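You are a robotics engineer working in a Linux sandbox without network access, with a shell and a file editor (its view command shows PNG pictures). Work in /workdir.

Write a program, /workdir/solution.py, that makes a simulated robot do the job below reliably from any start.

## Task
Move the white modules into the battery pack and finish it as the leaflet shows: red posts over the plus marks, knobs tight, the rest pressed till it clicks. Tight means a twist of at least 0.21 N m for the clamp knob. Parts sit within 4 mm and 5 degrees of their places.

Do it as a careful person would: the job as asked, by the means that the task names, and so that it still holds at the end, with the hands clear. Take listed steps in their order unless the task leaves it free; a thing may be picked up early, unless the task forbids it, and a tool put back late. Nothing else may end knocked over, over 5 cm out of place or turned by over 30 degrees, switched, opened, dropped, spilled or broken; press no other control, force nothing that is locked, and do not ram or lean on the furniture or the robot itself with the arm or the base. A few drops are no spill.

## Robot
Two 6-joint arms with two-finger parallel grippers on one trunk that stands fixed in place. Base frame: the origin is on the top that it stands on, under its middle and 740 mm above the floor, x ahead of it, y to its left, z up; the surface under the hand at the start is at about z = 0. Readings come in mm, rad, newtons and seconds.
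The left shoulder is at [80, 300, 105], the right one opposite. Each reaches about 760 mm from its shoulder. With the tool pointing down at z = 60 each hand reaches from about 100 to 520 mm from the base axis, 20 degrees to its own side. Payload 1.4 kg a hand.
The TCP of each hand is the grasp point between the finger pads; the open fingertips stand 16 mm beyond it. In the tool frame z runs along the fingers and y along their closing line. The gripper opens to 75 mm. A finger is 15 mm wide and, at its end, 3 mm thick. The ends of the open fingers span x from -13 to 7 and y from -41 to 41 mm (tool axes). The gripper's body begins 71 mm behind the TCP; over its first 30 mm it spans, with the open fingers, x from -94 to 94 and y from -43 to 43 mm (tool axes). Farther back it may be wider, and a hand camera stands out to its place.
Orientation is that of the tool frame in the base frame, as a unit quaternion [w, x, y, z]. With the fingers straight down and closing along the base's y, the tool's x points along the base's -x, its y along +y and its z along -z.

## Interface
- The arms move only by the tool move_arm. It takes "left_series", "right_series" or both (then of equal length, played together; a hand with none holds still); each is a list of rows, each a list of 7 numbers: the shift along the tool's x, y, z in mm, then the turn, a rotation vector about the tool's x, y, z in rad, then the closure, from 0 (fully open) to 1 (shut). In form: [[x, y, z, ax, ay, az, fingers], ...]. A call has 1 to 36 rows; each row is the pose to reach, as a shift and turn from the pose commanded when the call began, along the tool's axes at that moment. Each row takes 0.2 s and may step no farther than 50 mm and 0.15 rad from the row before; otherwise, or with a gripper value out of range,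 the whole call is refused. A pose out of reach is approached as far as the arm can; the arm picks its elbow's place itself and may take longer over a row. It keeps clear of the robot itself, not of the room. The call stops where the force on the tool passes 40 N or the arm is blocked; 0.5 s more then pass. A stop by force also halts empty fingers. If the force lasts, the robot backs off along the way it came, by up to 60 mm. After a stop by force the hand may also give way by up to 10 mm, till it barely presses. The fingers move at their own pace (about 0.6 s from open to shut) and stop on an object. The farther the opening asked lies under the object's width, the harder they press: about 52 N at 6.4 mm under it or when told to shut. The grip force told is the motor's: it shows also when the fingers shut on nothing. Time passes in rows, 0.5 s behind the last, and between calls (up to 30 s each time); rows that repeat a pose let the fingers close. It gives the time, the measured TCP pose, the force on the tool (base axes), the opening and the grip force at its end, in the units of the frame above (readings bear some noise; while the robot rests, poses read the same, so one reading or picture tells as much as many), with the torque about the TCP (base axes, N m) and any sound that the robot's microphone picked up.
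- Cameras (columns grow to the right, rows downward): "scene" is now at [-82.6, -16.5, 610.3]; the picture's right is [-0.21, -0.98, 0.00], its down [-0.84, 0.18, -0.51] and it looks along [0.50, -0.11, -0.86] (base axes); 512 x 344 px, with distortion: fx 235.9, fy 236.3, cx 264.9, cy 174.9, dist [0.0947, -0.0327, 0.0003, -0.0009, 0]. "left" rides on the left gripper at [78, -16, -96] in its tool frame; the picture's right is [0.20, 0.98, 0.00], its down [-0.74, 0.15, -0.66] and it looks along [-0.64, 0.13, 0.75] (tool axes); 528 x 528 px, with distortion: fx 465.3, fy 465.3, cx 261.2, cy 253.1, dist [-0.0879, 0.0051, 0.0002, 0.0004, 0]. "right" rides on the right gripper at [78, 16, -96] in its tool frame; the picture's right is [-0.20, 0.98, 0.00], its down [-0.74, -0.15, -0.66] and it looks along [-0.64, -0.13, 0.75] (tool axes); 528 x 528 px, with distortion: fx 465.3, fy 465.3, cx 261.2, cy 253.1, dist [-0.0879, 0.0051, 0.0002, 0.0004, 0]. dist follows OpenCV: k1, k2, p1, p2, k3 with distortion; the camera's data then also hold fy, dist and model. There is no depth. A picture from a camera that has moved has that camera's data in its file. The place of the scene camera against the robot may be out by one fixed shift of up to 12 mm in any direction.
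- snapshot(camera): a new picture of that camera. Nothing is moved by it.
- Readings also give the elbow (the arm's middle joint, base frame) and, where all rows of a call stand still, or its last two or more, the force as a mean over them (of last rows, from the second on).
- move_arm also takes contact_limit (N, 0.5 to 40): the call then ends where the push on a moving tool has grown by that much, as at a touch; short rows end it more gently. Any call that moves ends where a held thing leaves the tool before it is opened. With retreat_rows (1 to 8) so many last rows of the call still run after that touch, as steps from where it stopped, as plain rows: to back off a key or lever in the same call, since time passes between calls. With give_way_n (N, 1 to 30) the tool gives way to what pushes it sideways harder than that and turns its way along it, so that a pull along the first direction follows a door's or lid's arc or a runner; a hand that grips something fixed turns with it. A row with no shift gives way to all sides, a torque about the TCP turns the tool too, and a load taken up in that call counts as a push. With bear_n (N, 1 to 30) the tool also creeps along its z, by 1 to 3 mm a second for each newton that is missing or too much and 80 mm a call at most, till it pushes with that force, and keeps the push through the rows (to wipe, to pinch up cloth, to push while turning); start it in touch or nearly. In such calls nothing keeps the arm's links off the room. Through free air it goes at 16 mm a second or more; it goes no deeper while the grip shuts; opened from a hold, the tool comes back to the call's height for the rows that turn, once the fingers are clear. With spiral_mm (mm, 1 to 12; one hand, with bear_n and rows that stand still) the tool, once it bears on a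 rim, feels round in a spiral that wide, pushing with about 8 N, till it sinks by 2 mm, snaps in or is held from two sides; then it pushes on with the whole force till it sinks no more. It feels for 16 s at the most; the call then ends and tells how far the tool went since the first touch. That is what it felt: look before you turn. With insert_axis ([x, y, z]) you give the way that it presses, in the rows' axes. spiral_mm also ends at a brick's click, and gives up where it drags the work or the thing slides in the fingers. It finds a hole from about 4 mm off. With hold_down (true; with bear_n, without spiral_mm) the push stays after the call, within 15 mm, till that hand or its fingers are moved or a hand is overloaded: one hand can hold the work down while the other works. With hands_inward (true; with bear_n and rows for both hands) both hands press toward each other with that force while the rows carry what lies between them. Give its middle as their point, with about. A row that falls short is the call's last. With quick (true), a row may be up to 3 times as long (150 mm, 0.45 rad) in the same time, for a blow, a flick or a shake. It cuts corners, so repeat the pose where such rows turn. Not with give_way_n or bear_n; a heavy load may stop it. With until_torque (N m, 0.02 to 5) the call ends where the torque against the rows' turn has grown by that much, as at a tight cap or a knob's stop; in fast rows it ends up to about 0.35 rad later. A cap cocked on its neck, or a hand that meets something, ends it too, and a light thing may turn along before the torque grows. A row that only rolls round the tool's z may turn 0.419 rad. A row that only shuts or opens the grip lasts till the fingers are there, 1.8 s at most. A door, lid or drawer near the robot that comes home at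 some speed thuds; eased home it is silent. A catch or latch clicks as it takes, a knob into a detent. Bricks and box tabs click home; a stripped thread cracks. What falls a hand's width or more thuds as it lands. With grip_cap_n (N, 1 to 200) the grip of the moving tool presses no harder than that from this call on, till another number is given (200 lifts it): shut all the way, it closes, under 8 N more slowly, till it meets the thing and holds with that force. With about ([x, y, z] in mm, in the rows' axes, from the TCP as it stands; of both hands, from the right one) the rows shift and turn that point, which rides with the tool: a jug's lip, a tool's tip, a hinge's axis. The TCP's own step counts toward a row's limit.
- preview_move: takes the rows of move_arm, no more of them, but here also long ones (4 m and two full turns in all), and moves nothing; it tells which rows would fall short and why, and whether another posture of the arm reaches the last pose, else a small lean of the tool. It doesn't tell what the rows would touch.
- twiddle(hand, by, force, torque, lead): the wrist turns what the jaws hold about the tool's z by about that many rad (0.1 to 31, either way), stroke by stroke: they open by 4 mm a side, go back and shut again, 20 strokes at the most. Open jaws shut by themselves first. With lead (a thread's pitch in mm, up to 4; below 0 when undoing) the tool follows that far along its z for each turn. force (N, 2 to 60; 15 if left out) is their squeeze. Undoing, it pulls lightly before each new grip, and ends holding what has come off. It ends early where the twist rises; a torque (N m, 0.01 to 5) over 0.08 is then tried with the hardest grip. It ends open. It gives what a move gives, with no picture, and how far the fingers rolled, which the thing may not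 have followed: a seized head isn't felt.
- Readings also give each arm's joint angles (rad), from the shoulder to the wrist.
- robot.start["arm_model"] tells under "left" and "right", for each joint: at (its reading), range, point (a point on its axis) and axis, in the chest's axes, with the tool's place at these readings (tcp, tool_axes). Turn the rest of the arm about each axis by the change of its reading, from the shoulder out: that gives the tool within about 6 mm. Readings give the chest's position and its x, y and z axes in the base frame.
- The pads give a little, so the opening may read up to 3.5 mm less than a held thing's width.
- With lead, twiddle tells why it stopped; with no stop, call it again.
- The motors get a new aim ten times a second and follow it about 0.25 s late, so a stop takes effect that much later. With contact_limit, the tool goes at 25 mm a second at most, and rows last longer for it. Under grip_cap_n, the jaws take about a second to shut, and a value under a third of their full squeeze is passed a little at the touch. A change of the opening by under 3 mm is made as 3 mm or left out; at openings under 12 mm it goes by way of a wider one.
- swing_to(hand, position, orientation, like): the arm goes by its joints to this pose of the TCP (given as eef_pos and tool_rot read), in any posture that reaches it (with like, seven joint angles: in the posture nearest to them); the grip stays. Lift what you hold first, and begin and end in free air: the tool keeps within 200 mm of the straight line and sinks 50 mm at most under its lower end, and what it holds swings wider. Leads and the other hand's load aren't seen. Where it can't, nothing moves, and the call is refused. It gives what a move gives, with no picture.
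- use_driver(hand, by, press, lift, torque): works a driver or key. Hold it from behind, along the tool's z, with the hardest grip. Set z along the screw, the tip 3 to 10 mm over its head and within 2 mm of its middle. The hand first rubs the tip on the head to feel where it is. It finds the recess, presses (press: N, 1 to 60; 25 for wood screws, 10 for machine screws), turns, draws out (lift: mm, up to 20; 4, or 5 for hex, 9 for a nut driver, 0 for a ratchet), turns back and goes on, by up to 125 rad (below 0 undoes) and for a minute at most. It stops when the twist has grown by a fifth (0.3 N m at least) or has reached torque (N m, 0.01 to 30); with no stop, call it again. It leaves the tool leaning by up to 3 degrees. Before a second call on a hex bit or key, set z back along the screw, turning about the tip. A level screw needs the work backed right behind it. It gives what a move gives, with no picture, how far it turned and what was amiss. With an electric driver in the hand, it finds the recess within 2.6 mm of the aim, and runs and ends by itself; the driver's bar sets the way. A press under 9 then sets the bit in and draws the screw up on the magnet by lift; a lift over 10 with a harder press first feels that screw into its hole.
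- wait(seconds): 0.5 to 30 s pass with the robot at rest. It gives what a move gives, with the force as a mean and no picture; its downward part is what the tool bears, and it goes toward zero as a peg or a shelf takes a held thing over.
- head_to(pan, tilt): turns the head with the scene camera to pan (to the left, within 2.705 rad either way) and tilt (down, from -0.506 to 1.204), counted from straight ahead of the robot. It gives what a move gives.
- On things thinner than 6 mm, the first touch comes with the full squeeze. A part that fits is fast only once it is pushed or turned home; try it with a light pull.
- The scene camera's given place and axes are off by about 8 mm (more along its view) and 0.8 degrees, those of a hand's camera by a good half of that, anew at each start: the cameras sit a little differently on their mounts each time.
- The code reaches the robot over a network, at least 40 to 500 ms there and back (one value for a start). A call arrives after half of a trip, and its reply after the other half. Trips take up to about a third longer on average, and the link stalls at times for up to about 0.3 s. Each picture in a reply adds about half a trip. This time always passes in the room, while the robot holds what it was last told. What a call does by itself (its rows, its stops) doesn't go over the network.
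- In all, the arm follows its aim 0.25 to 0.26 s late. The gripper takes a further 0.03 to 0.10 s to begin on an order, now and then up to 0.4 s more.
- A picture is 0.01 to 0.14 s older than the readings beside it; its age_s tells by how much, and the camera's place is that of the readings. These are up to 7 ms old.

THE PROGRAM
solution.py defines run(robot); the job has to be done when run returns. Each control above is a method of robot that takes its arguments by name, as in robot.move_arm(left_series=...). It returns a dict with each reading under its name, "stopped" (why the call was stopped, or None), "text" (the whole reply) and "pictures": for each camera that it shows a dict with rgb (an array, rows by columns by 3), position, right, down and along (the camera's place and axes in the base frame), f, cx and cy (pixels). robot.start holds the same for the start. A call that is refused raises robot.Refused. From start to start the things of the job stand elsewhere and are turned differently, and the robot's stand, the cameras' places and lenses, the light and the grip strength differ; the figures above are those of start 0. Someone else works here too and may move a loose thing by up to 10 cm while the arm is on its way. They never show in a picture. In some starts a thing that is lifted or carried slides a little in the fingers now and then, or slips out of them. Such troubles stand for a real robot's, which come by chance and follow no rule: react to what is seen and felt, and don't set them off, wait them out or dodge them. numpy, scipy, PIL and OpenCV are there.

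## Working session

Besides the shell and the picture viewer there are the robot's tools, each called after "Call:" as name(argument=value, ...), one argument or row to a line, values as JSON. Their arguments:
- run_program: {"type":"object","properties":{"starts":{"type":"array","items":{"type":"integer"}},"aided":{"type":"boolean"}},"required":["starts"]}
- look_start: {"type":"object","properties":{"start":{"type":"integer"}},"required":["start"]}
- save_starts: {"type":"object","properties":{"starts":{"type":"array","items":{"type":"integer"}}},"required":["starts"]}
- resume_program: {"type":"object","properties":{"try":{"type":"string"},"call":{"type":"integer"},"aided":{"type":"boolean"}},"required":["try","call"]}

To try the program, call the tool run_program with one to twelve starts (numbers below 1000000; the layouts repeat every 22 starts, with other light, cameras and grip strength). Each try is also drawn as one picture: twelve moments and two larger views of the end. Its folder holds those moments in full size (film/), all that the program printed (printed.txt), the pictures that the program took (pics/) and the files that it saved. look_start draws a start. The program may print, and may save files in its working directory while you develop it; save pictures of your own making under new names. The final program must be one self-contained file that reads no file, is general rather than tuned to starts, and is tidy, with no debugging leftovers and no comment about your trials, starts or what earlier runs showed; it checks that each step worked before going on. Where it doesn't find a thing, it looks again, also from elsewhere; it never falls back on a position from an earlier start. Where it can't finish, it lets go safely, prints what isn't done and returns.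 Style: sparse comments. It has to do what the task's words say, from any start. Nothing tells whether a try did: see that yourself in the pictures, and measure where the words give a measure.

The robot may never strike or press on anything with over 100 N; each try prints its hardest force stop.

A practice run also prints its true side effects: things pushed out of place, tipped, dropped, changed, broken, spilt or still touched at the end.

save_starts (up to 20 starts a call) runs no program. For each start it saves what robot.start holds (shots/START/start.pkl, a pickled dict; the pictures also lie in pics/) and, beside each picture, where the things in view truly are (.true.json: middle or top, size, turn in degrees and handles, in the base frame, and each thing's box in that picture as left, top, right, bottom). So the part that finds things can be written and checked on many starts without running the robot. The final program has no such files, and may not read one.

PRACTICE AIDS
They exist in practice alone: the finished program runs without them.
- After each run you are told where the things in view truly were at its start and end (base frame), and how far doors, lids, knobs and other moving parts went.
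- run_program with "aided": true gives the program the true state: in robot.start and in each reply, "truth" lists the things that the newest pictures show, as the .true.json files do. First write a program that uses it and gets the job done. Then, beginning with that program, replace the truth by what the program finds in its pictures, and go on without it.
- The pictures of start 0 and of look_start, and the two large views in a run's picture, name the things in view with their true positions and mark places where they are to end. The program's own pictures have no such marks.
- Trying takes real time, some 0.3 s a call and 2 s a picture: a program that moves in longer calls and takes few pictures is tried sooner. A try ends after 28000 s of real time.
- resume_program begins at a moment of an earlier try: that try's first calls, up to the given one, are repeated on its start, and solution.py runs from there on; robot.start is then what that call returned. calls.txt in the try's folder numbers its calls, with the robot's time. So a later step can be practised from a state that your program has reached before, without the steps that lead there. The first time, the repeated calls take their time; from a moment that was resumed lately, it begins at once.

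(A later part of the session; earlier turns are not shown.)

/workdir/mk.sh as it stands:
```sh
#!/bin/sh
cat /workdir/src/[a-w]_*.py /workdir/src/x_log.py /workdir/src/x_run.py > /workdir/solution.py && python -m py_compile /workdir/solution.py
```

```bash
cd /workdir && cat src/k_work.py src/x_run.py src/x_log.py
```

```text
# The job: the leaflet's steps, in their order.

NOTCH, KNOB_GAP, KNOB_TOOL = 7.2 * DEG, 48.0, 112.0
THREAD_TOP, PITCH, TIGHT = 82.3, 1.0, 0.4
CLICKING = (LINK, RED_CAP, BLACK_CAP, MONITOR, PLUG)


class Seat:
    """A part's place in the chassis; mouth is the height over it at which the part meets the rim of what takes it."""

    def __init__(self, kind, x, y, z, mouth, yaw=0.0):
        self.kind, self.local, self.mouth = kind, flat(x, y, yaw, z), mouth
        self.thing, self.meant, self.fast, self.turns = None, None, False, 0.0


def leaflet_steps():
    return [[Seat(MODULE, (k - 1.5) * BAY, 0, FLOOR, 18, k * math.pi) for k in range(4)],
            [Seat(SPACER, k * BAY, 0, FLOOR, 57) for k in range(-2, 3)],
            [Seat(FRAME, 0, 0, 68, 16)],
            [Seat(KNOB, s * STUD, 0, THREAD_TOP, 2) for s in BOTH],
            [Seat(LINK, k * BAY, POST if k else -POST, 70.5, 11.5) for k in range(-1, 2)],
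            [Seat(RED_CAP, 1.5 * BAY, -POST, 70.3, 11.7)],
            [Seat(BLACK_CAP, -1.5 * BAY, -POST, 70.3, 11.7)],
            [Seat(MONITOR, -75, -94, 12, 9.2)],
            [Seat(PLUG, 75, -94, 12, 9.2)]]


class Job(Handler):
    def __init__(self, robot):
        super().__init__(robot)
        self.steps = leaflet_steps()

    def seat_pose(self, seat):
        T = self.chassis.T @ seat.local
        if seat.kind in (LINK, RED_CAP, BLACK_CAP):
            posts = np.array([apply(inv(T) @ module.T, (0, s * POST, 59.5)) for module in self.world.all(MODULE) for s in BOTH])
            posts = posts[np.linalg.norm(posts, axis=1) < 45]
            slope = (posts[-1, 1] - posts[0, 1]) / (posts[-1, 0] - posts[0, 0]) if len(posts) > 1 else 0.0
            T = T @ flat(*posts.mean(0)[:2], slope)
        return T

    def route(self, thing, seats):
        kind = thing.kind
        goals = [Stop(functools.partial(self.seat_pose, seat), turn, seat.mouth, self.chassis, seat)
                 for seat in seats for turn in turns_of(kind)]
        sockets = [Stop(lambda s=stand: s.T @ pose((44 if kind is PLUG else -44, 0, 6.7)), turn, 9.3, stand)
                   for stand in self.world.all(STAND) for turn in (0, math.pi) if kind in (MONITOR, PLUG)]
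        return self.planner.route(thing, goals, sockets)

    def clicked(self, arm, most):
        """Presses harder step by step; gives whether a click was heard."""
        for force in range(8, most + 1, 4):
            if arm.heard("snap", "click"):
                break
            arm.follow([arm.joints_for(shifted(arm.tool, (0, 0, -2)))], push=force)
            dbg('press', force, arm.tool[:3, 3], arm.sounds) #dbg
        return arm.heard("snap", "click")

    def pushed_in(self, thing, stop):
        """Presses a part that has found its way in; the plug sticks so early that only pressing tells."""
        seat, arm, inside = stop.seat, self.arms[thing.hand], min(stop.mouth - 3, 8)
        if self.height_over(thing, stop) > (stop.mouth - 0.5 if seat.kind is PLUG else inside):
            return False
        seat.fast = self.clicked(arm, 28 if seat.kind in CLICKING else 8) or seat.kind not in CLICKING
        if not seat.fast:
            arm.follow([arm.posture.q], push=3)
        return seat.fast or self.height_over(thing, stop) < inside

    def fit_in(self, thing, stop):
        seat, hand = stop.seat, thing.hand
        self.enter(thing, stop, functools.partial(self.start_thread if seat.kind is KNOB else self.pushed_in, thing, stop))
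        seat.thing, seat.meant = thing, inv(self.chassis.T) @ stop.pose()
        self.let_go(thing, stop)
        self.check(seat, hand)

    def sits(self, seat):
        """Whether a part is in its place or, if it has yet to click, at least stuck in it."""
        off, slack = difference(inv(self.chassis.T) @ seat.thing.T, seat.meant), seat.kind in CLICKING and not seat.fast
        if np.linalg.norm(off[:3]) > 1.8 or np.linalg.norm(off[3:5]) > 2 * DEG: dbg('sits', mmdeg(off)) #dbg
        return np.linalg.norm(off[:3]) < 3.5 + 5 * slack and np.linalg.norm(off[3:5]) < (4 + 18 * slack) * DEG

    def check(self, seat, hand):
        """Looks whether a part sits in its place; a small one that shows in no picture is judged by how it went in."""
        thing, seen = seat.thing, False
        for aside in (0, 0.6, -0.6):
            if aside:
                dbg('NOT SEEN SEATED') #dbg
                self.world.loosen(thing.at, spread(1.5, 2))
                hand = self.bring_camera(thing.T[:3, 3], 240, aside)
            if hand and self.sees(hand, thing, self.eyes.take(hand)):
                seen = True
                if self.sits(seat):
                    return
        if seen or not seat.fast or seat.kind in LARGE:
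            if not seen:
                self.eyes.lose(thing)
            self.unseat(seat)

    @staticmethod
    def unseat(seat):
        seat.thing.loose = True
        seat.thing, seat.fast, seat.turns = None, False, 0.0
        raise Trouble(f"the {seat.kind.name} does not sit in its place")

    def press_home(self, seat):
        """Presses a part from above with the shut fingers till it clicks."""
        thing, heard, proud = seat.thing, False, []
        obstacles = self.planner.obstacles(without=thing)
        for x in (0, -22, 22) if seat.kind is LINK else (0, 0):
            top = (x, 0, thing.shape.high[2])
            tools = [pose(apply(thing.T, top), down(yaw, lean)) @ pose((0, 0, -16))
                     for lean in (0, 0.2, -0.2, 0.45, -0.45) for yaw in np.arange(12) * math.pi / 6]
            options = [(min(self.planner.margin(hand, shifted(T, (0, 0, 20))), 0.3) + T[2, 2] ** 2 - 0.1 * (hand in self.parked), hand, T)
                       for hand in HANDS for T in tools if self.planner.margin(hand, T) > 0.08 and self.planner.room(hand, T, 0, obstacles) > 3]
            if heard or not options:
                continue
            _, hand, T = max(options, key=lambda option: option[0])
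            arm = self.take_up(hand)
            arm.closure, arm.push_at = 1.0, np.array([0, 0, 16])
            self.travel(hand, shifted(T, (0, 0, 25)))
            self.sees(hand, thing, self.eyes.take(hand))
            T = shifted(T, apply(thing.T, top) - apply(T, arm.push_at))
            arm.settle(shifted(T, (0, 0, 8)), arm.push_at[None], 1.2)
            arm.sounds.clear()
            arm.move(T, 6, push=3)
            heard = self.clicked(arm, 32)
            arm.follow([arm.posture.q], push=3)
            proud.append(apply(arm.tool, arm.push_at)[2] - apply(self.chassis.T @ seat.meant, top)[2])
            dbg('proud', proud) #dbg
            arm.relax()
            arm.move(shifted(arm.tool, (0, 0, 25)), 10, touching=True)
        if not heard and max(proud, default=9) > 2:
            self.unseat(seat)
        seat.fast = True
        self.world.define(thing, self.chassis.T @ seat.meant, SEATED, self.world.place(self.chassis))
        self.check(seat, next(hand for hand in HANDS if hand not in self.parked))

    def orbit(self, hand, T, axis, way):
        """Poses of the tool round a knob, as far as the arm's limits and the room allow."""
        obstacles = [(shape, at) for shape, at in self.planner.obstacles(hand) if shape in (LEAFLET.shape, TRUNK, *BERTHS)]
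        poses = [T]
        while len(poses) < 40:
            T = pose(axis) @ flat(0, 0, way * NOTCH) @ pose(-axis) @ T
            if self.planner.margin(hand, T) < 0.06 or self.planner.room(hand, T, KNOB_GAP, obstacles) < 8:
                break
            poses.append(T)
        return poses

    def start_thread(self, thing, stop):
        """Turns a knob onto its stud and tries it with a light pull."""
        arm, T = self.take_up(thing.hand), stop.pose() @ inv(thing.T)
        arm.follow([arm.joints_for(P) for P in self.orbit(arm.hand, T, stop.pose()[:3, 3], -1)], push=3, until_torque=0.35)
        turn, low = wrap(heading(arm.tool) - heading(T) + 2.5) - 2.5, arm.tool
        arm.follow([arm.joints_for(shifted(low, (0, 0, 5)))], push=-3)
        caught = arm.tool[2, 3] - low[2, 3] < 3.5 and arm.holds(thing.width)
        dbg('thread', turn / DEG, 'rise', arm.tool[2, 3] - low[2, 3]) #dbg
        if caught:
            stop.turn, stop.seat.turns = stop.turn + turn, -turn / (2 * math.pi)
        else:
            arm.follow([arm.joints_for(shifted(low, (0, 0, 12)))], touching=True)
        return caught

    def wind(self, seat, until=99.0):
        """Screws a knob down, stroke by stroke, till it is tight or has made that many turns."""
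        knob, world, width = seat.thing, self.world, KNOB.grasps[0].width

        def hold(yaw, rise=0.0):
            return pose(apply(self.chassis.T, (*seat.local[:2, 3], KNOB_TOOL + rise)), down(yaw))

        def rows(turns):
            return [arm.joints_for(hold(start - turn)) for turn in turns]

        def turned():
            return wrap(start - heading(arm.tool) - 2.5) + 2.5

        circle = np.array([hold(yaw) for yaw in np.arange(50) * NOTCH])
        hand = max(HANDS, key=lambda h: np.clip(self.planner.margin(h, circle), 0, 0.25).sum() + 0.3 * (h not in self.parked))
        arm, T = self.take_up(hand), hold(math.atan2(*(knob.T[:3, 3] - arm_foot(hand))[1::-1]))
        back, on = (self.orbit(hand, T, T[:3, 3], way) for way in (1, -1))
        start, stroke = heading(back[-1]), NOTCH * (len(back) + len(on) - 2)
        arm.closure = 1 - KNOB_GAP / FULL_GAP
        self.travel(hand, hold(start - NOTCH, 25))
        self.eyes.look(hand)
        arm.move(hold(start), 10)
        for _ in range(40):
            arm.settle(hold(start), FINGERTIPS, 1.8, 3)
            arm.grip(0)
            if not arm.holds(width):
                raise Trouble("the knob was missed")
            end, twist = min(stroke, 2 * math.pi * (until - seat.turns)), 0.0
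            if arm.follow(rows(np.arange(NOTCH, end + NOTCH / 2, NOTCH)), touching=True, until_torque=TIGHT - 0.02):
                for q in rows(np.arange(turned() + 0.06, stroke, 0.06)[:8]):
                    if twist < TIGHT and arm.holds(width):
                        arm.follow([q], touching=True)
                        twist = (STIFFNESS[5] * (q - arm.posture.q)[5] + arm.torque[2]) / 2
                        dbg('twist %.2f %.2f' % (twist, arm.torque[2])) #dbg
            seat.turns += turned() / (2 * math.pi)
            seat.fast = twist >= TIGHT and arm.holds(width)
            dbg('stroke %.0f turns %.2f' % (turned() / DEG, seat.turns), mmdeg(difference(arm.tool, hold(start - turned()))), '%.2f' % arm.torque[2], arm.posture.gap) #dbg
            arm.grip(KNOB_GAP)
            if seat.fast or seat.turns > until - 0.05:
                break
            arm.follow(rows(np.append(np.arange(turned() - NOTCH, 0, -NOTCH), 0)))
        else:
            raise Trouble("the knob does not get tight")
        T = self.chassis.T @ flat(*seat.local[:2, 3], 0, max(THREAD_TOP - PITCH * seat.turns, 75.5))
        world.define(knob, pose(T[:3, 3], rz(heading(arm.tool) + math.pi / 2 - 18 * DEG)), spread((0.4, 0.4, 1), (0.3, 0.3, 10)), world.place(self.chassis))
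        world.loosen(world.all(FRAME)[0].at, spread((0.5, 0.5, 0.5), (0.3, 0.3, 0)))
        arm.move(shifted(arm.tool, (0, 0, 30)), 10)
        fitted = self.eyes.look(hand)
        dbg('wound', knob in fitted, mmdeg(difference(inv(self.chassis.T) @ knob.T, np.eye(4)))) #dbg

    def clamp(self, seats):
        """Runs one knob down close to the frame before the other is tightened, so that the frame stays level."""
        near = THREAD_TOP - 76.8
        seats = sorted((seat for seat in seats if not seat.fast), key=lambda seat: self.nearer_hand(seat.thing.T[:3, 3]) in self.parked)
        if len(seats) == 2 and max(seat.turns for seat in seats) * PITCH < near - 0.1:
            self.wind(seats[0], near / PITCH)
        else:
            self.wind(min(seats, key=lambda seat: seat.turns))

    def advance(self, seats):
        """Does the next thing that a step needs."""
        free, thing = [seat for seat in seats if not seat.thing], self.held
        unfinished = [seat for seat in seats if seat.thing and not seat.fast]
        if thing:
            route = self.route(thing, free)
            if route is None:
                self.set_down(thing)
                raise Missing(f"no way was found for the {thing}")
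            (self.fit_in if route[3].seat else self.put)(thing, route[3])
        elif unfinished and seats[0].kind is not KNOB:
            self.press_home(unfinished[0])
        elif not free:
            self.clamp(seats)
        else:
            self.fetch(free)

    def fetch(self, seats):
        kind = seats[0].kind
        self.search([kind] + [FULL_RACK] * (kind is SPACER), patient=not any(thing.loose for thing in self.world.all(kind)))
        loose = [thing for thing in self.world.all(kind) if thing.loose]
        routes = [(route, thing) for thing in loose for route in [self.route(thing, seats)] if route]
        if routes:
            (_, hand, grasp, _), thing = min(routes, key=lambda option: option[0][0])
            dbg('costs', [round(r[0], 1) for r, t in routes]) #dbg
            return self.pick(thing, hand, grasp)
        for thing in loose:
            drag = self.planner.drag(thing)
            if drag:
                return self.draw_nearer(thing, *drag)
        for thing in loose:
            self.world.shake([thing], 5)
            if thing not in self.look_at(thing.T[:3, 3], 260):
                self.eyes.lose(thing)
        raise Missing(f"no {kind.name} was found within reach")

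    def set_down(self, thing):
        route = self.planner.search(thing, self.planner.table_stops(thing), [])
        if route:
            self.put(thing, route[3])

    def persist(self, action, done, patience):
        """Repeats an action till all is done, recovering from mishaps while the patience lasts."""
        for _ in range(6 * patience):
            if done() or patience <= 0:
                break
            checkpoint(self) #dbg
            self.attempt = None
            try:
                action()
            except (Trouble, self.robot.Refused) as trouble:
                print("Mishap:", trouble)
                dbg('TROUBLE', trouble) #dbg
                if CFG.get('halt'): raise #dbg
                patience -= {Missing: 3, Slip: 0.5}.get(type(trouble), 1)
                if self.attempt and not isinstance(trouble, Slip):
                    self.planner.failures.append(self.attempt)
                if self.held:
                    self.held.setbacks += 1
                self.recover()
        return done()

    def work(self):
        going = self.persist(self.survey, lambda: self.surveyed, 6)
        for seats in self.steps:
            going = going and self.persist(lambda: self.advance(seats), lambda: all(seat.fast for seat in seats), 10 + 2 * len(seats))

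    def finish(self):
        for action in (self.recover, lambda: self.held and self.set_down(self.held), *(functools.partial(self.park, hand) for hand in HANDS)):
            with contextlib.suppress(Trouble, self.robot.Refused):
                action()
        left = [seat.kind.name for seats in self.steps for seat in seats if not seat.fast]
        print("Not done: " + ", ".join(left) if left else "The pack is finished.")
def run(robot):
    robot=LOG[0]=Log(robot);t0=time.time()
    try:
        if robot.start['t']>0:
            job=load('/workdir/runs/%s/ck_%d.pkl'%tuple(CFG['from']),robot);robot.base=CFG['from'][1]
            fresh=Job(robot)
            for k,v in vars(fresh).items(): job.__dict__.setdefault(k,v)
            for h in HANDS:
                for k,v in vars(fresh.arms[h]).items(): job.arms[h].__dict__.setdefault(k,v)
            for a,b in zip(sum(job.steps,[]),sum(fresh.steps,[])): a.__dict__.update({k:v for k,v in vars(b).items() if k not in ('thing','fast','turns','meant')});a.__dict__.setdefault('turns',0);a.__dict__.setdefault('fast',a.thing is not None)
            job.eyes.__dict__.setdefault('last_seen',{})
            for t in job.world.things: t.__dict__.setdefault('setbacks',0)
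        else: job=Job(robot)
        if CFG.get('exp'): exec(open('/workdir/'+CFG['exp']).read(),dict(globals(),job=job,robot=robot))
        else: job.work();job.finish()
    except Enough: pass
    except Exception: dbg(''.join(l for l in traceback.format_exc().splitlines(True) if l.startswith('  File') or not l.startswith(' '))); print(traceback.format_exc().splitlines()[-1])
    print(robot.n,'calls %.0fs'%(time.time()-t0),{k:int(v) for k,v in SPENT.items()})
    dump(job,'ck_end.pkl')
    robot.save()
import os, sys, time, pickle, traceback, json
np.set_printoptions(precision=1,suppress=True,linewidth=170)
CFG=json.load(open('/workdir/cfg.json')) if os.path.exists('/workdir/cfg.json') else {}
class Log:
    def __init__(s,robot):
        s.robot=robot; s.calls=[]; s.start=robot.start; s.Refused=robot.Refused; s.base=0
    def __getattr__(s,name):
        if name.startswith('__'): raise AttributeError(name)
        def f(**kw):
            t0=time.time()
            r=getattr(s.robot,name)(**kw)
            SPENT[name]=SPENT.get(name,0)+time.time()-t0
            s.calls.append((name,kw,{k:v for k,v in r.items() if k!='pictures'},None))
            if r.get('stopped'): dbg('STOPPED',r['stopped'].split(';')[0])
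            odd=[k for k in r if k not in KNOWN and 'stopped in' not in k and 'stops so' not in k and 'joints allow' not in k and 'mean force' not in k]
            if odd: dbg('KEYS',{k:r[k] for k in odd})
            return r
        return f
    def save(s): pickle.dump(({},s.calls),open('log.pkl','wb'));pickle.dump(LAGS,open('lags.pkl','wb'))
    @property
    def n(s): return s.base+len(s.calls)
KNOWN=['taken','stopped','text','t','chest position','chest axes','head pan, tilt','pictures']+[h+'_'+k for h in HANDS for k in ('eef_pos','tool_rot','contact_force','torque','finger_gap','grasp_force','joint angles','elbow')]
LOG=[None];SPENT={};LAGS=[]
def mmdeg(d): return '[%.1f %.1f %.1f | %.1f %.1f %.1f]'%(*d[:3],*(d[3:]/DEG))
def dbg(*a):
    if LOG[0] is None: return print(*a)
    with open('dbg.txt','a') as f: print(LOG[0].n,*a,file=f)
def shared():
    d={}
    for k in KINDS:
        d['k'+k.name]=k;d['s'+k.name]=k.shape
        for i,g in enumerate(k.grasps): d['g%d%s'%(i,k.name)]=g
    for n in ('Job','World','Arm','Eyes','Planner','Ground','Thing','Posture','Lag','Seat','Grasp','Edges'): d['c'+n]=globals()[n]
    return d
def dump(job,path):
    ids={id(v):k for k,v in shared().items()};ids[id(job.robot)]='robot'
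    class P(pickle.Pickler):
        def persistent_id(s,o): return ids.get(id(o))
    P(open(path,'wb')).dump(job)
def load(path,robot):
    d=shared();d['robot']=robot
    class U(pickle.Unpickler):
        def persistent_load(s,k): return d.get(k)
    job=U(open(path,'rb')).load()
    job.planner.__dict__.setdefault('failures',[]);job.__dict__.setdefault('attempt',None);job.eyes.__dict__.setdefault('last_seen',{});job.eyes.__dict__.setdefault('lost',set())
    job.__dict__.setdefault('started',True);job.__dict__.setdefault('surveyed',True)
    for t in job.world.things: t.__dict__.setdefault('fallen',False);t.__dict__.setdefault('setbacks',0);t.__dict__.setdefault('unseen',0)
    for s in sum(job.steps,[]): s.__dict__.setdefault('meant',inv(job.chassis.T)@s.thing.T if s.thing else None)
    return job
class Enough(BaseException): pass
def checkpoint(job):
    if LOG[0] is None: return
    dump(job,'ck_%d.pkl'%LOG[0].n); dbg('---')
    if sum(s.thing is not None for st in job.steps for s in st)>=CFG.get('parts',99): raise Enough()
```

```bash
cd /workdir && echo '{}' > cfg.json && ./mk.sh && rm -rf src_v33 && cp -r src src_v33
```

```text
(no output)
```

Call:
run_program(
  starts=[46,47,48,51,52,53],
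)

```text
start 46: the program ran to its end; ended at 1615 s after 599 calls; force stops 0; side effects: none; picture: runs/034_start46/film.png
truly, at the start (base frame, mm): pack chassis middle [334.0, 282.0, 42.0], turned -89.0 degrees; pack module middle [278.0, 510.0, 36.0], turned -89.0 degrees; pack module middle [308.0, 598.0, 36.0], turned -85.0 degrees; pack module middle [635.0, 540.0, 36.0], turned 100.0 degrees; cooling spacer middle [494.0, 23.0, 47.0], turned -94.0 degrees; cooling spacer middle [491.0, -21.0, 47.0], turned -94.0 degrees; cooling spacer middle [487.0, -65.0, 47.0], turned -94.0 degrees; cooling spacer middle [484.0, -109.0, 47.0], turned -94.0 degrees; cooling spacer middle [480.0, -153.0, 47.0], turned -94.0 degrees; clamp frame middle [512.0, 279.0, 18.0], turned -89.0 degrees; clamp knob middle [447.0, -234.0, 15.0], turned 158.0 degrees; clamp knob middle [57.0, 139.0, 15.0], turned -149.0 degrees; busbar link middle [124.0, -87.0, 9.0], turned 0.0 degrees; busbar link middle [282.0, -166.0, 9.0], turned -161.0 degrees; busbar link middle [164.0, 129.0, 9.0], turned -147.0 degrees; terminal cap middle [420.0, -286.0, 11.0], turned -126.0 degrees
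truly, at the end (base frame, mm): pack chassis middle [334.0, 282.0, 42.0], turned -89.0 degrees; pack module middle [359.0, 250.0, 46.0], turned -89.0 degrees; pack module middle [308.0, 598.0, 36.0], turned -85.0 degrees; pack module middle [356.0, 381.0, 46.0], turned -89.0 degrees; pack module middle [358.0, 316.0, 46.0], turned 91.0 degrees; cooling spacer middle [494.0, 23.0, 47.0], turned -94.0 degrees; cooling spacer middle [491.0, -21.0, 47.0], turned -94.0 degrees; cooling spacer middle [487.0, -65.0, 47.0], turned -94.0 degrees; cooling spacer middle [484.0, -109.0, 47.0], turned -94.0 degrees; cooling spacer middle [480.0, -153.0, 47.0], turned -94.0 degrees; clamp frame middle [512.0, 279.0, 18.0], turned -89.0 degrees; clamp knob middle [447.0, -234.0, 15.0], turned 158.0 degrees; clamp knob middle [57.0, 139.0, 15.0], turned -149.0 degrees; busbar link middle [124.0, -87.0, 9.0], turned 0.0 degrees; busbar link middle [282.0, -166.0, 9.0], turned -161.0 degrees; busbar link middle [164.0, 129.0, 9.0], turned -147.0 degrees
Mishap: no module was found within reach
Mishap: no module was found within reach
Mishap: no module was found within reach
Mishap: no module was found within reach
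Mishap: no module was found within reach
Mishap: no module was found within reach
Not done: module, cooling spacer, cooling spacer, cooling spacer, cooling spacer, cooling spacer, clamp frame, clamp knob, clamp knob, busbar link, busbar link, busbar link, red cap, black cap, cell monitor, service plug
599 calls 1091s {'move_arm': 690, 'head_to': 26, 'snapshot': 182}

start 47: the program ran to its end; ended at 2041 s after 836 calls; force stops 1, the hardest at 40 N; side effects: none; picture: runs/034_start47/film.png
truly, at the start (base frame, mm): pack chassis middle [330.0, 54.0, 42.0], turned -92.0 degrees; pack module middle [249.0, 310.0, 36.0], turned -99.0 degrees; pack module middle [302.0, 388.0, 36.0], turned -91.0 degrees; pack module middle [450.0, 296.0, 36.0], turned -73.0 degrees; pack module middle [434.0, 390.0, 36.0], turned -90.0 degrees; cooling spacer middle [449.0, -170.0, 47.0], turned -89.0 degrees; cooling spacer middle [451.0, -214.0, 47.0], turned -89.0 degrees; cooling spacer middle [452.0, -258.0, 47.0], turned -89.0 degrees; cooling spacer middle [453.0, -302.0, 47.0], turned -89.0 degrees; cooling spacer middle [454.0, -346.0, 47.0], turned -89.0 degrees; clamp frame middle [488.0, 63.0, 18.0], turned -92.0 degrees; clamp knob middle [130.0, -46.0, 15.0], turned -159.0 degrees; clamp knob middle [549.0, -230.0, 15.0], turned -10.0 degrees; busbar link middle [368.0, -340.0, 9.0], turned -101.0 degrees; busbar link middle [587.0, -388.0, 9.0], turned 56.0 degrees; busbar link middle [191.0, -180.0, 9.0], turned 160.0 degrees
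truly, at the end (base frame, mm): pack chassis middle [330.0, 54.0, 42.0], turned -92.0 degrees; pack module middle [350.0, -46.0, 46.0], turned 88.0 degrees; pack module middle [354.0, 85.0, 46.0], turned 88.0 degrees; pack module middle [357.0, 152.0, 46.0], turned -92.0 degrees; pack module middle [352.0, 20.0, 46.0], turned -92.0 degrees; cooling spacer middle [356.0, 119.0, 51.0], turned -93.0 degrees; cooling spacer middle [359.0, 185.0, 51.0], turned 87.0 degrees; cooling spacer middle [348.0, -79.0, 51.0], turned -92.0 degrees; cooling spacer middle [354.0, 53.0, 51.0], turned -92.0 degrees; cooling spacer middle [351.0, -13.0, 51.0], turned -92.0 degrees; clamp frame middle [352.0, 53.0, 72.0], turned -92.0 degrees; clamp knob middle [360.0, 213.0, 91.0], turned -131.0 degrees; clamp knob middle [347.0, -107.0, 91.0], turned -26.0 degrees; busbar link middle [394.0, -15.0, 80.0], turned -92.0 degrees; busbar link middle [399.0, 117.0, 80.0], turned 87.0 degrees; busbar link middle [311.0, 55.0, 80.0], turned -92.0 degrees
Mishap: the module is not where it was
Mishap: stopped in row 2 (right hand): the force on the tool passed its limit at 40 N (the readings are from after the stop)
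The pack is finished.
836 calls 1715s {'move_arm': 1333, 'head_to': 8, 'snapshot': 173, 'swing_to': 16}

start 48: the program ran to its end; ended at 1726 s after 796 calls; force stops 0; side effects: none; picture: runs/034_start48/film.png
truly, at the start (base frame, mm): pack chassis middle [221.0, -51.0, 42.0], turned -88.0 degrees; pack module middle [204.0, 203.0, 36.0], turned -63.0 degrees; pack module middle [283.0, 314.0, 36.0], turned -87.0 degrees; pack module middle [377.0, 221.0, 36.0], turned -92.0 degrees; pack module middle [433.0, 311.0, 36.0], turned -95.0 degrees; cooling spacer middle [456.0, -309.0, 47.0], turned -73.0 degrees; cooling spacer middle [469.0, -351.0, 47.0], turned -73.0 degrees; cooling spacer middle [482.0, -393.0, 47.0], turned -73.0 degrees; cooling spacer middle [494.0, -435.0, 47.0], turned -73.0 degrees; cooling spacer middle [507.0, -477.0, 47.0], turned -73.0 degrees; clamp frame middle [505.0, -29.0, 18.0], turned -93.0 degrees; clamp knob middle [276.0, -309.0, 15.0], turned -169.0 degrees; busbar link middle [347.0, -381.0, 9.0], turned 28.0 degrees; busbar link middle [135.0, -476.0, 9.0], turned -29.0 degrees; terminal cap middle [373.0, -106.0, 11.0], turned 103.0 degrees; terminal cap middle [156.0, -278.0, 11.0], turned 176.0 degrees
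truly, at the end (base frame, mm): pack chassis middle [221.0, -51.0, 42.0], turned -88.0 degrees; pack module middle [246.0, -83.0, 46.0], turned -88.0 degrees; pack module middle [243.0, 48.0, 46.0], turned -88.0 degrees; pack module middle [244.0, -17.0, 46.0], turned 92.0 degrees; pack module middle [249.0, -149.0, 46.0], turned 92.0 degrees; cooling spacer middle [249.0, -182.0, 51.0], turned -88.0 degrees; cooling spacer middle [248.0, -115.0, 51.0], turned -88.0 degrees; cooling spacer middle [244.0, 16.0, 51.0], turned -87.0 degrees; cooling spacer middle [246.0, -50.0, 51.0], turned -88.0 degrees; cooling spacer middle [242.0, 82.0, 51.0], turned -87.0 degrees; clamp frame middle [246.0, -50.0, 72.0], turned -88.0 degrees; clamp knob middle [240.0, 109.0, 91.0], turned 108.0 degrees; clamp knob middle [250.0, -211.0, 91.0], turned 99.0 degrees; busbar link middle [286.0, 17.0, 80.0], turned 91.0 degrees; busbar link middle [290.0, -115.0, 80.0], turned 92.0 degrees; busbar link middle [202.0, -52.0, 80.0], turned -88.0 degrees
Mishap: the cell monitor does not go in
Mishap: the cell monitor does not go in
The pack is finished.
796 calls 1508s {'move_arm': 1212, 'head_to': 7, 'snapshot': 139, 'swing_to': 3}

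start 51: the program ran to its end; ended at 2033 s after 879 calls; force stops 0; side effects: none; picture: runs/034_start51/film.png
truly, at the start (base frame, mm): pack chassis middle [272.0, 122.0, 42.0], turned 89.0 degrees; pack module middle [199.0, 427.0, 36.0], turned -109.0 degrees; pack module middle [306.0, 401.0, 36.0], turned 3.0 degrees; pack module middle [437.0, 379.0, 36.0], turned -87.0 degrees; pack module middle [541.0, 487.0, 36.0], turned -91.0 degrees; cooling spacer middle [485.0, -73.0, 47.0], turned -95.0 degrees; cooling spacer middle [482.0, -117.0, 47.0], turned -95.0 degrees; cooling spacer middle [478.0, -161.0, 47.0], turned -95.0 degrees; cooling spacer middle [474.0, -205.0, 47.0], turned -95.0 degrees; cooling spacer middle [470.0, -249.0, 47.0], turned -95.0 degrees; clamp frame middle [476.0, 151.0, 18.0], turned -85.0 degrees; clamp knob middle [91.0, -100.0, 15.0], turned -37.0 degrees; clamp knob middle [321.0, -372.0, 15.0], turned -159.0 degrees; busbar link middle [261.0, -104.0, 9.0], turned -23.0 degrees; busbar link middle [259.0, -229.0, 9.0], turned -33.0 degrees; busbar link middle [357.0, -160.0, 9.0], turned -104.0 degrees
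truly, at the end (base frame, mm): pack chassis middle [272.0, 122.0, 42.0], turned 89.0 degrees; pack module middle [250.0, 222.0, 46.0], turned -91.0 degrees; pack module middle [248.0, 90.0, 46.0], turned -91.0 degrees; pack module middle [247.0, 24.0, 46.0], turned 89.0 degrees; pack module middle [249.0, 156.0, 46.0], turned 89.0 degrees; cooling spacer middle [247.0, 56.0, 51.0], turned -91.0 degrees; cooling spacer middle [245.0, -9.0, 51.0], turned -90.0 degrees; cooling spacer middle [248.0, 123.0, 51.0], turned -91.0 degrees; cooling spacer middle [251.0, 255.0, 51.0], turned 89.0 degrees; cooling spacer middle [250.0, 189.0, 51.0], turned 89.0 degrees; clamp frame middle [248.0, 122.0, 72.0], turned -91.0 degrees; clamp knob middle [250.0, 282.0, 91.0], turned 155.0 degrees; clamp knob middle [245.0, -38.0, 91.0], turned -121.0 degrees; busbar link middle [291.0, 122.0, 80.0], turned -91.0 degrees; busbar link middle [203.0, 57.0, 80.0], turned 89.0 degrees; busbar link middle [206.0, 189.0, 80.0], turned -91.0 degrees
The pack is finished.
879 calls 1726s {'move_arm': 1337, 'head_to': 9, 'snapshot': 174, 'swing_to': 2}

start 52: the program ran to its end; ended at 1957 s after 831 calls; force stops 0; side effects: none; picture: runs/034_start52/film.png
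truly, at the start (base frame, mm): pack chassis middle [277.0, -45.0, 42.0], turned -91.0 degrees; pack module middle [256.0, 189.0, 36.0], turned -87.0 degrees; pack module middle [188.0, 292.0, 36.0], turned -96.0 degrees; pack module middle [407.0, 219.0, 36.0], turned -81.0 degrees; pack module middle [540.0, 329.0, 36.0], turned 151.0 degrees; cooling spacer middle [490.0, -306.0, 47.0], turned -111.0 degrees; cooling spacer middle [474.0, -347.0, 47.0], turned -111.0 degrees; cooling spacer middle [458.0, -388.0, 47.0], turned -111.0 degrees; cooling spacer middle [441.0, -429.0, 47.0], turned -111.0 degrees; cooling spacer middle [425.0, -470.0, 47.0], turned -111.0 degrees; clamp frame middle [445.0, -27.0, 18.0], turned -89.0 degrees; clamp knob middle [110.0, -430.0, 15.0], turned 113.0 degrees; clamp knob middle [246.0, -374.0, 15.0], turned -18.0 degrees; busbar link middle [182.0, -289.0, 9.0], turned -179.0 degrees; busbar link middle [232.0, -527.0, 9.0], turned 177.0 degrees; busbar link middle [255.0, -296.0, 9.0], turned -92.0 degrees
truly, at the end (base frame, mm): pack chassis middle [277.0, -45.0, 42.0], turned -91.0 degrees; pack module middle [300.0, -78.0, 46.0], turned -91.0 degrees; pack module middle [299.0, -144.0, 46.0], turned 89.0 degrees; pack module middle [303.0, 53.0, 46.0], turned -91.0 degrees; pack module middle [302.0, -13.0, 46.0], turned 89.0 degrees; cooling spacer middle [301.0, -45.0, 51.0], turned -91.0 degrees; cooling spacer middle [303.0, 85.0, 51.0], turned 88.0 degrees; cooling spacer middle [302.0, 21.0, 51.0], turned -91.0 degrees; cooling spacer middle [300.0, -112.0, 51.0], turned -91.0 degrees; cooling spacer middle [298.0, -176.0, 51.0], turned -91.0 degrees; clamp frame middle [302.0, -46.0, 72.0], turned -91.0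 degrees; clamp knob middle [304.0, 115.0, 91.0], turned -159.0 degrees; clamp knob middle [297.0, -205.0, 91.0], turned -118.0 degrees; busbar link middle [345.0, 20.0, 80.0], turned -91.0 degrees; busbar link middle [258.0, -44.0, 80.0], turned -92.0 degrees; busbar link middle [342.0, -112.0, 80.0], turned -92.0 degrees
Mishap: stopped in row 7 (left hand): the held thing left the tool
Mishap: stopped in row 6 (left hand): the held thing left the tool
Mishap: the cooling spacer does not go in
The pack is finished.
831 calls 1688s {'move_arm': 1316, 'head_to': 8, 'snapshot': 160, 'swing_to': 9}

start 53: the program ran to its end; ended at 1886 s after 812 calls; force stops 1, the hardest at 40 N; side effects: none; picture: runs/034_start53/film.png
truly, at the start (base frame, mm): pack chassis middle [339.0, 79.0, 42.0], turned -91.0 degrees; pack module middle [221.0, 360.0, 36.0], turned -87.0 degrees; pack module middle [207.0, 456.0, 36.0], turned -92.0 degrees; pack module middle [495.0, 361.0, 36.0], turned -99.0 degrees; pack module middle [368.0, 448.0, 36.0], turned -77.0 degrees; cooling spacer middle [467.0, -149.0, 47.0], turned -89.0 degrees; cooling spacer middle [468.0, -193.0, 47.0], turned -89.0 degrees; cooling spacer middle [469.0, -237.0, 47.0], turned -89.0 degrees; cooling spacer middle [469.0, -281.0, 47.0], turned -89.0 degrees; cooling spacer middle [470.0, -325.0, 47.0], turned -89.0 degrees; clamp frame middle [509.0, 109.0, 18.0], turned -90.0 degrees; clamp knob middle [250.0, -267.0, 15.0], turned 83.0 degrees; clamp knob middle [155.0, -13.0, 15.0], turned 39.0 degrees; busbar link middle [326.0, -282.0, 9.0], turned 44.0 degrees; busbar link middle [449.0, -405.0, 9.0], turned 27.0 degrees; busbar link middle [181.0, -190.0, 9.0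], turned 20.0 degrees
truly, at the end (base frame, mm): pack chassis middle [339.0, 79.0, 42.0], turned -91.0 degrees; pack module middle [361.0, -21.0, 46.0], turned 89.0 degrees; pack module middle [362.0, 46.0, 46.0], turned -91.0 degrees; pack module middle [363.0, 111.0, 46.0], turned 89.0 degrees; pack module middle [364.0, 177.0, 46.0], turned -91.0 degrees; cooling spacer middle [363.0, 79.0, 51.0], turned -90.0 degrees; cooling spacer middle [365.0, 211.0, 51.0], turned 89.0 degrees; cooling spacer middle [362.0, 12.0, 51.0], turned -90.0 degrees; cooling spacer middle [361.0, -54.0, 51.0], turned -90.0 degrees; cooling spacer middle [364.0, 144.0, 51.0], turned 88.0 degrees; clamp frame middle [362.0, 78.0, 72.0], turned -91.0 degrees; clamp knob middle [360.0, -81.0, 91.0], turned -167.0 degrees; clamp knob middle [366.0, 239.0, 91.0], turned 63.0 degrees; busbar link middle [320.0, 80.0, 80.0], turned 89.0 degrees; busbar link middle [405.0, 12.0, 80.0], turned 89.0 degrees; busbar link middle [408.0, 144.0, 80.0], turned 89.0 degrees
Mishap: stopped in row 3 (right hand): the force on the tool passed its limit at 40 N (the readings are from after the stop)
The pack is finished.
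812 calls 1630s {'move_arm': 1270, 'head_to': 8, 'snapshot': 164, 'swing_to': 6}
```

```bash
cd /workdir && for r in 46 47 48 51 52 53; do echo == $r; grep -E "TROUBLE|BASE NOT|NOT SEEN|STOPPED|sits|proud" runs/034_start$r/dbg.txt | cut -c1-170 | head -30; done; ls runs/034_start46
```

```text
== 46
234 TROUBLE no module was found within reach
306 TROUBLE no module was found within reach
379 TROUBLE no module was found within reach
452 TROUBLE no module was found within reach
525 TROUBLE no module was found within reach
598 TROUBLE no module was found within reach
== 47
63 TROUBLE the module is not where it was
496 STOPPED stopped in row 28 (left hand): the torque grew by the amount asked
509 STOPPED stopped in row 4 (left hand): the torque grew by the amount asked
523 STOPPED stopped in row 30 (right hand): the torque grew by the amount asked
536 STOPPED stopped in row 4 (right hand): the torque grew by the amount asked
745 proud [np.float64(-0.16858667413839612)]
791 STOPPED stopped in row 2 (right hand): the force on the tool passed its limit at 40 N (the readings are from after the stop)
792 TROUBLE stopped in row 2 (right hand): the force on the tool passed its limit at 40 N (the readings are from after the stop)
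== 48
199 sits [2.0 -0.6 -0.3 | -0.1 -2.4 2.1]
463 STOPPED stopped in row 20 (right hand): the torque grew by the amount asked
476 STOPPED stopped in row 3 (right hand): the torque grew by the amount asked
490 STOPPED stopped in row 31 (left hand): the torque grew by the amount asked
675 TROUBLE the cell monitor does not go in
726 TROUBLE the cell monitor does not go in
== 51
561 STOPPED stopped in row 5 (right hand): the torque grew by the amount asked
580 STOPPED stopped in row 35 (left hand): the torque grew by the amount asked
876 sits [2.9 0.3 -2.8 | 0.9 -0.0 0.1]
876 NOT SEEN SEATED
878 sits [1.5 -1.4 -1.4 | 2.0 0.6 -0.4]
== 52
131 STOPPED stopped in row 7 (left hand): the held thing left the tool
132 TROUBLE stopped in row 7 (left hand): the held thing left the tool
147 STOPPED stopped in row 6 (left hand): the held thing left the tool
148 TROUBLE stopped in row 6 (left hand): the held thing left the tool
337 TROUBLE the cooling spacer does not go in
572 STOPPED stopped in row 31 (right hand): the torque grew by the amount asked
589 STOPPED stopped in row 32 (left hand): the torque grew by the amount asked
== 53
508 STOPPED stopped in row 30 (left hand): the torque grew by the amount asked
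523 STOPPED stopped in row 33 (right hand): the torque grew by the amount asked
730 STOPPED stopped in row 3 (right hand): the force on the tool passed its limit at 40 N (the readings are from after the stop)
731 TROUBLE stopped in row 3 (right hand): the force on the tool passed its limit at 40 N (the readings are from after the stop)
805 proud [np.float64(1.0738138674748114)]
calls.txt
ck_0.pkl
ck_102.pkl
ck_116.pkl
ck_125.pkl
ck_134.pkl
ck_143.pkl
ck_156.pkl
ck_234.pkl
ck_306.pkl
ck_379.pkl
ck_452.pkl
ck_525.pkl
ck_57.pkl
ck_78.pkl
ck_92.pkl
ck_end.pkl
dbg.txt
film
film.png
lags.pkl
log.pkl
pics
printed.txt
solution.py
```

View /workdir/runs/034_start46/film.png

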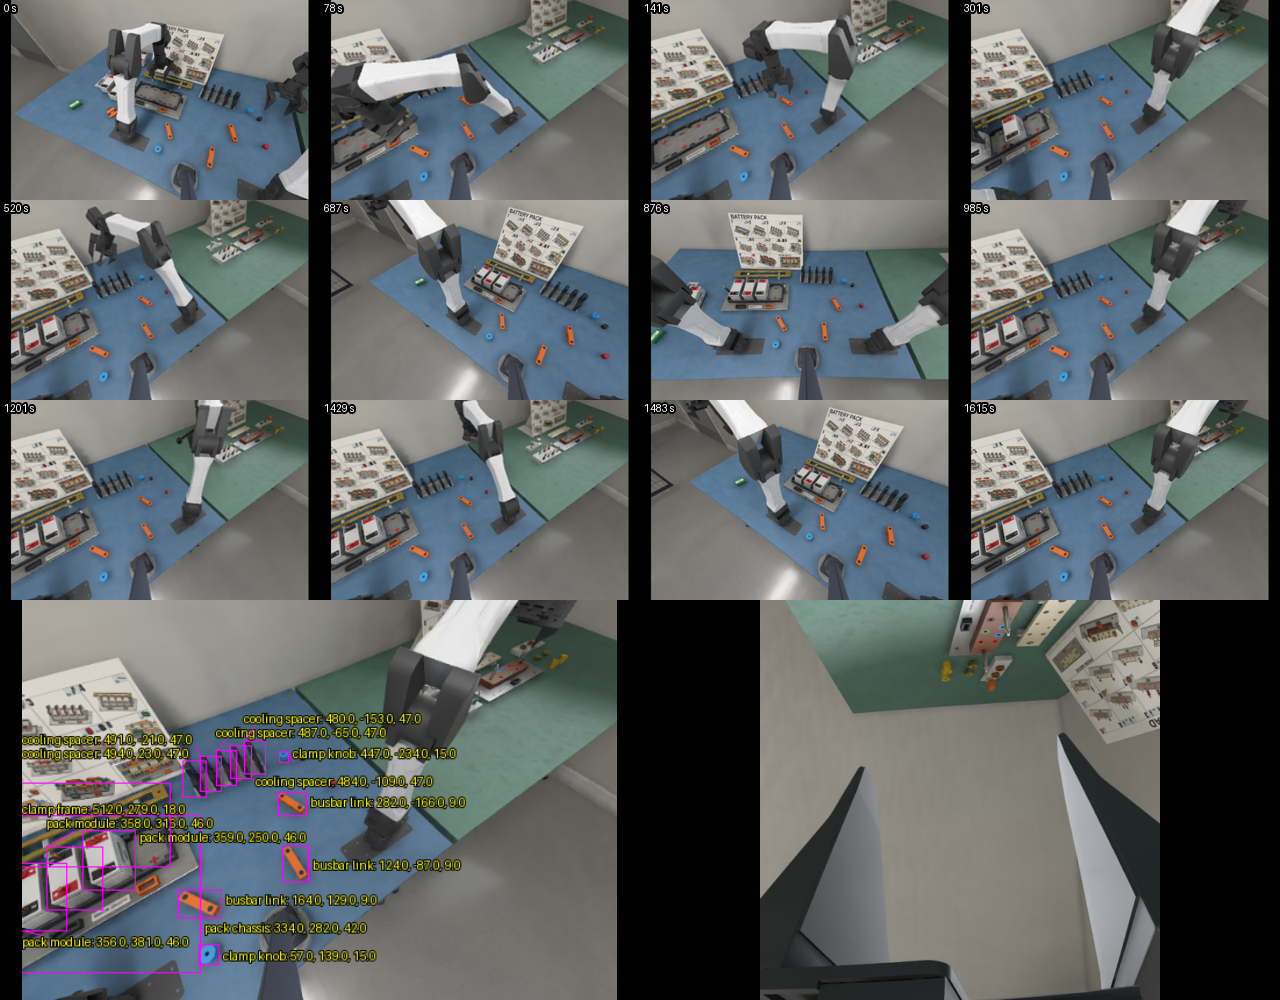

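```bash
cd /workdir && head -120 runs/034_start46/dbg.txt | cut -c1-200
```

```text
0 ---
28 search ['red cap', 'cell monitor', 'plug stand', 'black cap', 'module', 'busbar link', 'clamp knob'] [ 70. 130.   0.]
30 search ['red cap', 'cell monitor', 'plug stand', 'black cap', 'module', 'busbar link', 'clamp knob'] [ 430. -290.    0.]
33 search ['red cap', 'cell monitor', 'module', 'busbar link', 'plug stand'] [120. 690.   0.]
36 search ['module', 'busbar link', 'red cap'] [130. -90.   0.]
38 search ['module', 'busbar link', 'red cap'] [ 290. -320.    0.]
40 search ['module', 'busbar link'] [ 290. -170.    0.]
43 search ['module'] [350. 680.   0.]
48 search ['module'] [ 130. -420.    0.]
51 search ['module'] [740. 590.   0.]
53 search ['module'] [560. 610.   0.]
55 search ['module'] [420. 690.   0.]
57 search ['module'] [290. 660.   0.]
57 ---
59 search ['module'] [630. 540.   0.]
61 search ['module'] [710. 520.   0.]
63 search ['module'] [540. 560.   0.]
65 search ['module'] [660. 630.   0.]
67 search ['module'] [570. 450.   0.]
69 search ['module'] [350. 690.   0.]
69 costs [0.2, 0.0, 8.6]
69 pick module left lean 0 gap 70 [280.2 508.7   0. ] 
76 at grasp [0.7 -0.2 1.5 | 0.1 0.3 -0.0] gap 49.8 50
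78 ---
78 put module [33.  0. 10.] lean 0 [360.2 247.4  10. ]
87 over [0.0 -0.2 20.7 | -0.1 -0.1 0.1] down [-0.6 1.6 0.4 | -0.1 0.2 0.1] []
88 press 8 [360.1 247.9  59.5] []
92 ---
92 costs [0.2, 8.6]
92 pick module left lean 10 gap 70 [450.  520.6   0.1] 
100 at grasp [-0.8 -0.1 -0.7 | -0.0 -0.2 -0.0] gap 49.8 50
102 ---
102 put module [-99.   0.  10.] lean 10 [358.2 379.2   9.9]
111 over [0.7 -0.7 20.7 | -0.2 -0.0 0.0] down [-0.2 -1.1 1.0 | -0.6 -0.1 0.1] []
112 press 8 [356.6 379.7  61.6] []
116 ---
116 costs [8.9]
116 pick module left lean 30 gap 70 [610.7 480.3   0.2] MAKESHIFT [ 0. 40. 43.] 0
123 at grasp [-0.8 -0.0 -0.3 | 0.1 -0.4 -0.0] gap 49.8 50
125 ---
125 put module None lean 31 [190.  10.   0.]
128 load 0.35 [-0.3 0.1 0.4 | -0.1 -0.1 -0.0]
130 load 0.36 [-0.1 0.1 0.1 | -0.1 -0.1 0.0]
131 over [-2.2 5.2 2.8 | 0.8 0.4 0.2] down [-1.9 0.4 0.8 | 0.0 0.1 -0.2] []
134 ---
134 costs [0.3]
134 pick module left lean 0 gap 70 [188.1  10.4   0. ] 
141 at grasp [0.5 -0.3 0.4 | -0.1 -0.1 0.2] gap 49.8 50
143 ---
143 put module [-33.   0.  10.] lean 0 [359.6 313.4   9.9]
151 over [0.1 1.0 21.1 | 0.2 -0.1 -0.1] down [0.5 -0.9 -0.1 | 0.1 0.2 0.3] []
152 press 8 [359.  314.1  60.1] []
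156 ---
158 search ['module'] [350. 690.   0.]
160 search ['module'] [290. 510.   0.]
162 search ['module'] [630. 490.   0.]
164 search ['module'] [420. 690.   0.]
166 search ['module'] [300. 680.   0.]
168 search ['module'] [140. 950.   0.]
170 search ['module'] [440. 340.   0.]
172 search ['module'] [570. 270.   0.]
174 search ['module'] [440. 690.   0.]
176 search ['module'] [300. 720.   0.]
178 search ['module'] [ 30. 950.   0.]
181 search ['module'] [560. 120.   0.]
190 search ['module'] [750. 540.   0.]
192 search ['module'] [330. 640.   0.]
194 search ['module'] [400. 740.   0.]
196 search ['module'] [170. 950.   0.]
198 search ['module'] [440. 360.   0.]
200 search ['module'] [260. 660.   0.]
202 search ['module'] [430. 640.   0.]
204 search ['module'] [740. 590.   0.]
207 search ['module'] [730. -60.   0.]
209 search ['module'] [ -50. -470.    0.]
211 search ['module'] [ 440. -460.    0.]
213 search ['module'] [80.  0.  0.]
218 search ['module'] [-60. 360.   0.]
220 search ['module'] [ 790. -420.    0.]
222 search ['module'] [ 370. -140.    0.]
225 search ['module'] [-60. 660.   0.]
230 search ['module'] [ 180. -330.    0.]
234 search ['module'] [ 590. -670.    0.]
234 TROUBLE no module was found within reach
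234 ---
236 search ['module'] [ 590. -620.    0.]
238 search ['module'] [ 420. -550.    0.]
240 search ['module'] [ 200. -540.    0.]
242 search ['module'] [ 620. -780.    0.]
244 search ['module'] [ 690. -530.    0.]
246 search ['module'] [ 490. -680.    0.]
248 search ['module'] [ 300. -640.    0.]
250 search ['module'] [ 540. -510.    0.]
252 search ['module'] [ 680. -670.    0.]
254 search ['module'] [ 110. -500.    0.]
256 search ['module'] [ 320. -500.    0.]
259 search ['module'] [350. 690.   0.]
268 search ['module'] [ 380. -720.    0.]
270 search ['module'] [ 550. -750.    0.]
272 search ['module'] [ 620. -500.    0.]
274 search ['module'] [ 480. -600.    0.]
276 search ['module'] [ 230. -600.    0.]
278 search ['module'] [ 440. -480.    0.]
280 search ['module'] [ 740. -490.    0.]
283 search ['module'] [420. 690.   0.]
286 search ['module'] [ 710. -610.    0.]
288 search ['module'] [ 230. -480.    0.]
290 search ['module'] [ 660. -730.    0.]
292 search ['module'] [ 440. -780.    0.]
294 search ['module'] [  50. -490.    0.]
296 search ['module'] [ 380. -600.    0.]
298 search ['module'] [ 570. -830.    0.]
301 search ['module'] [300. 680.   0.]
304 search ['module'] [ 140. -570.    0.]
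306 search ['module'] [ 570. -670.    0.]
306 TROUBLE no module was found within reach
306 ---
308 search ['module'] [ 590. -620.    0.]
310 search ['module'] [ 420. -550.    0.]
312 search ['module'] [ 200. -540.    0.]
```

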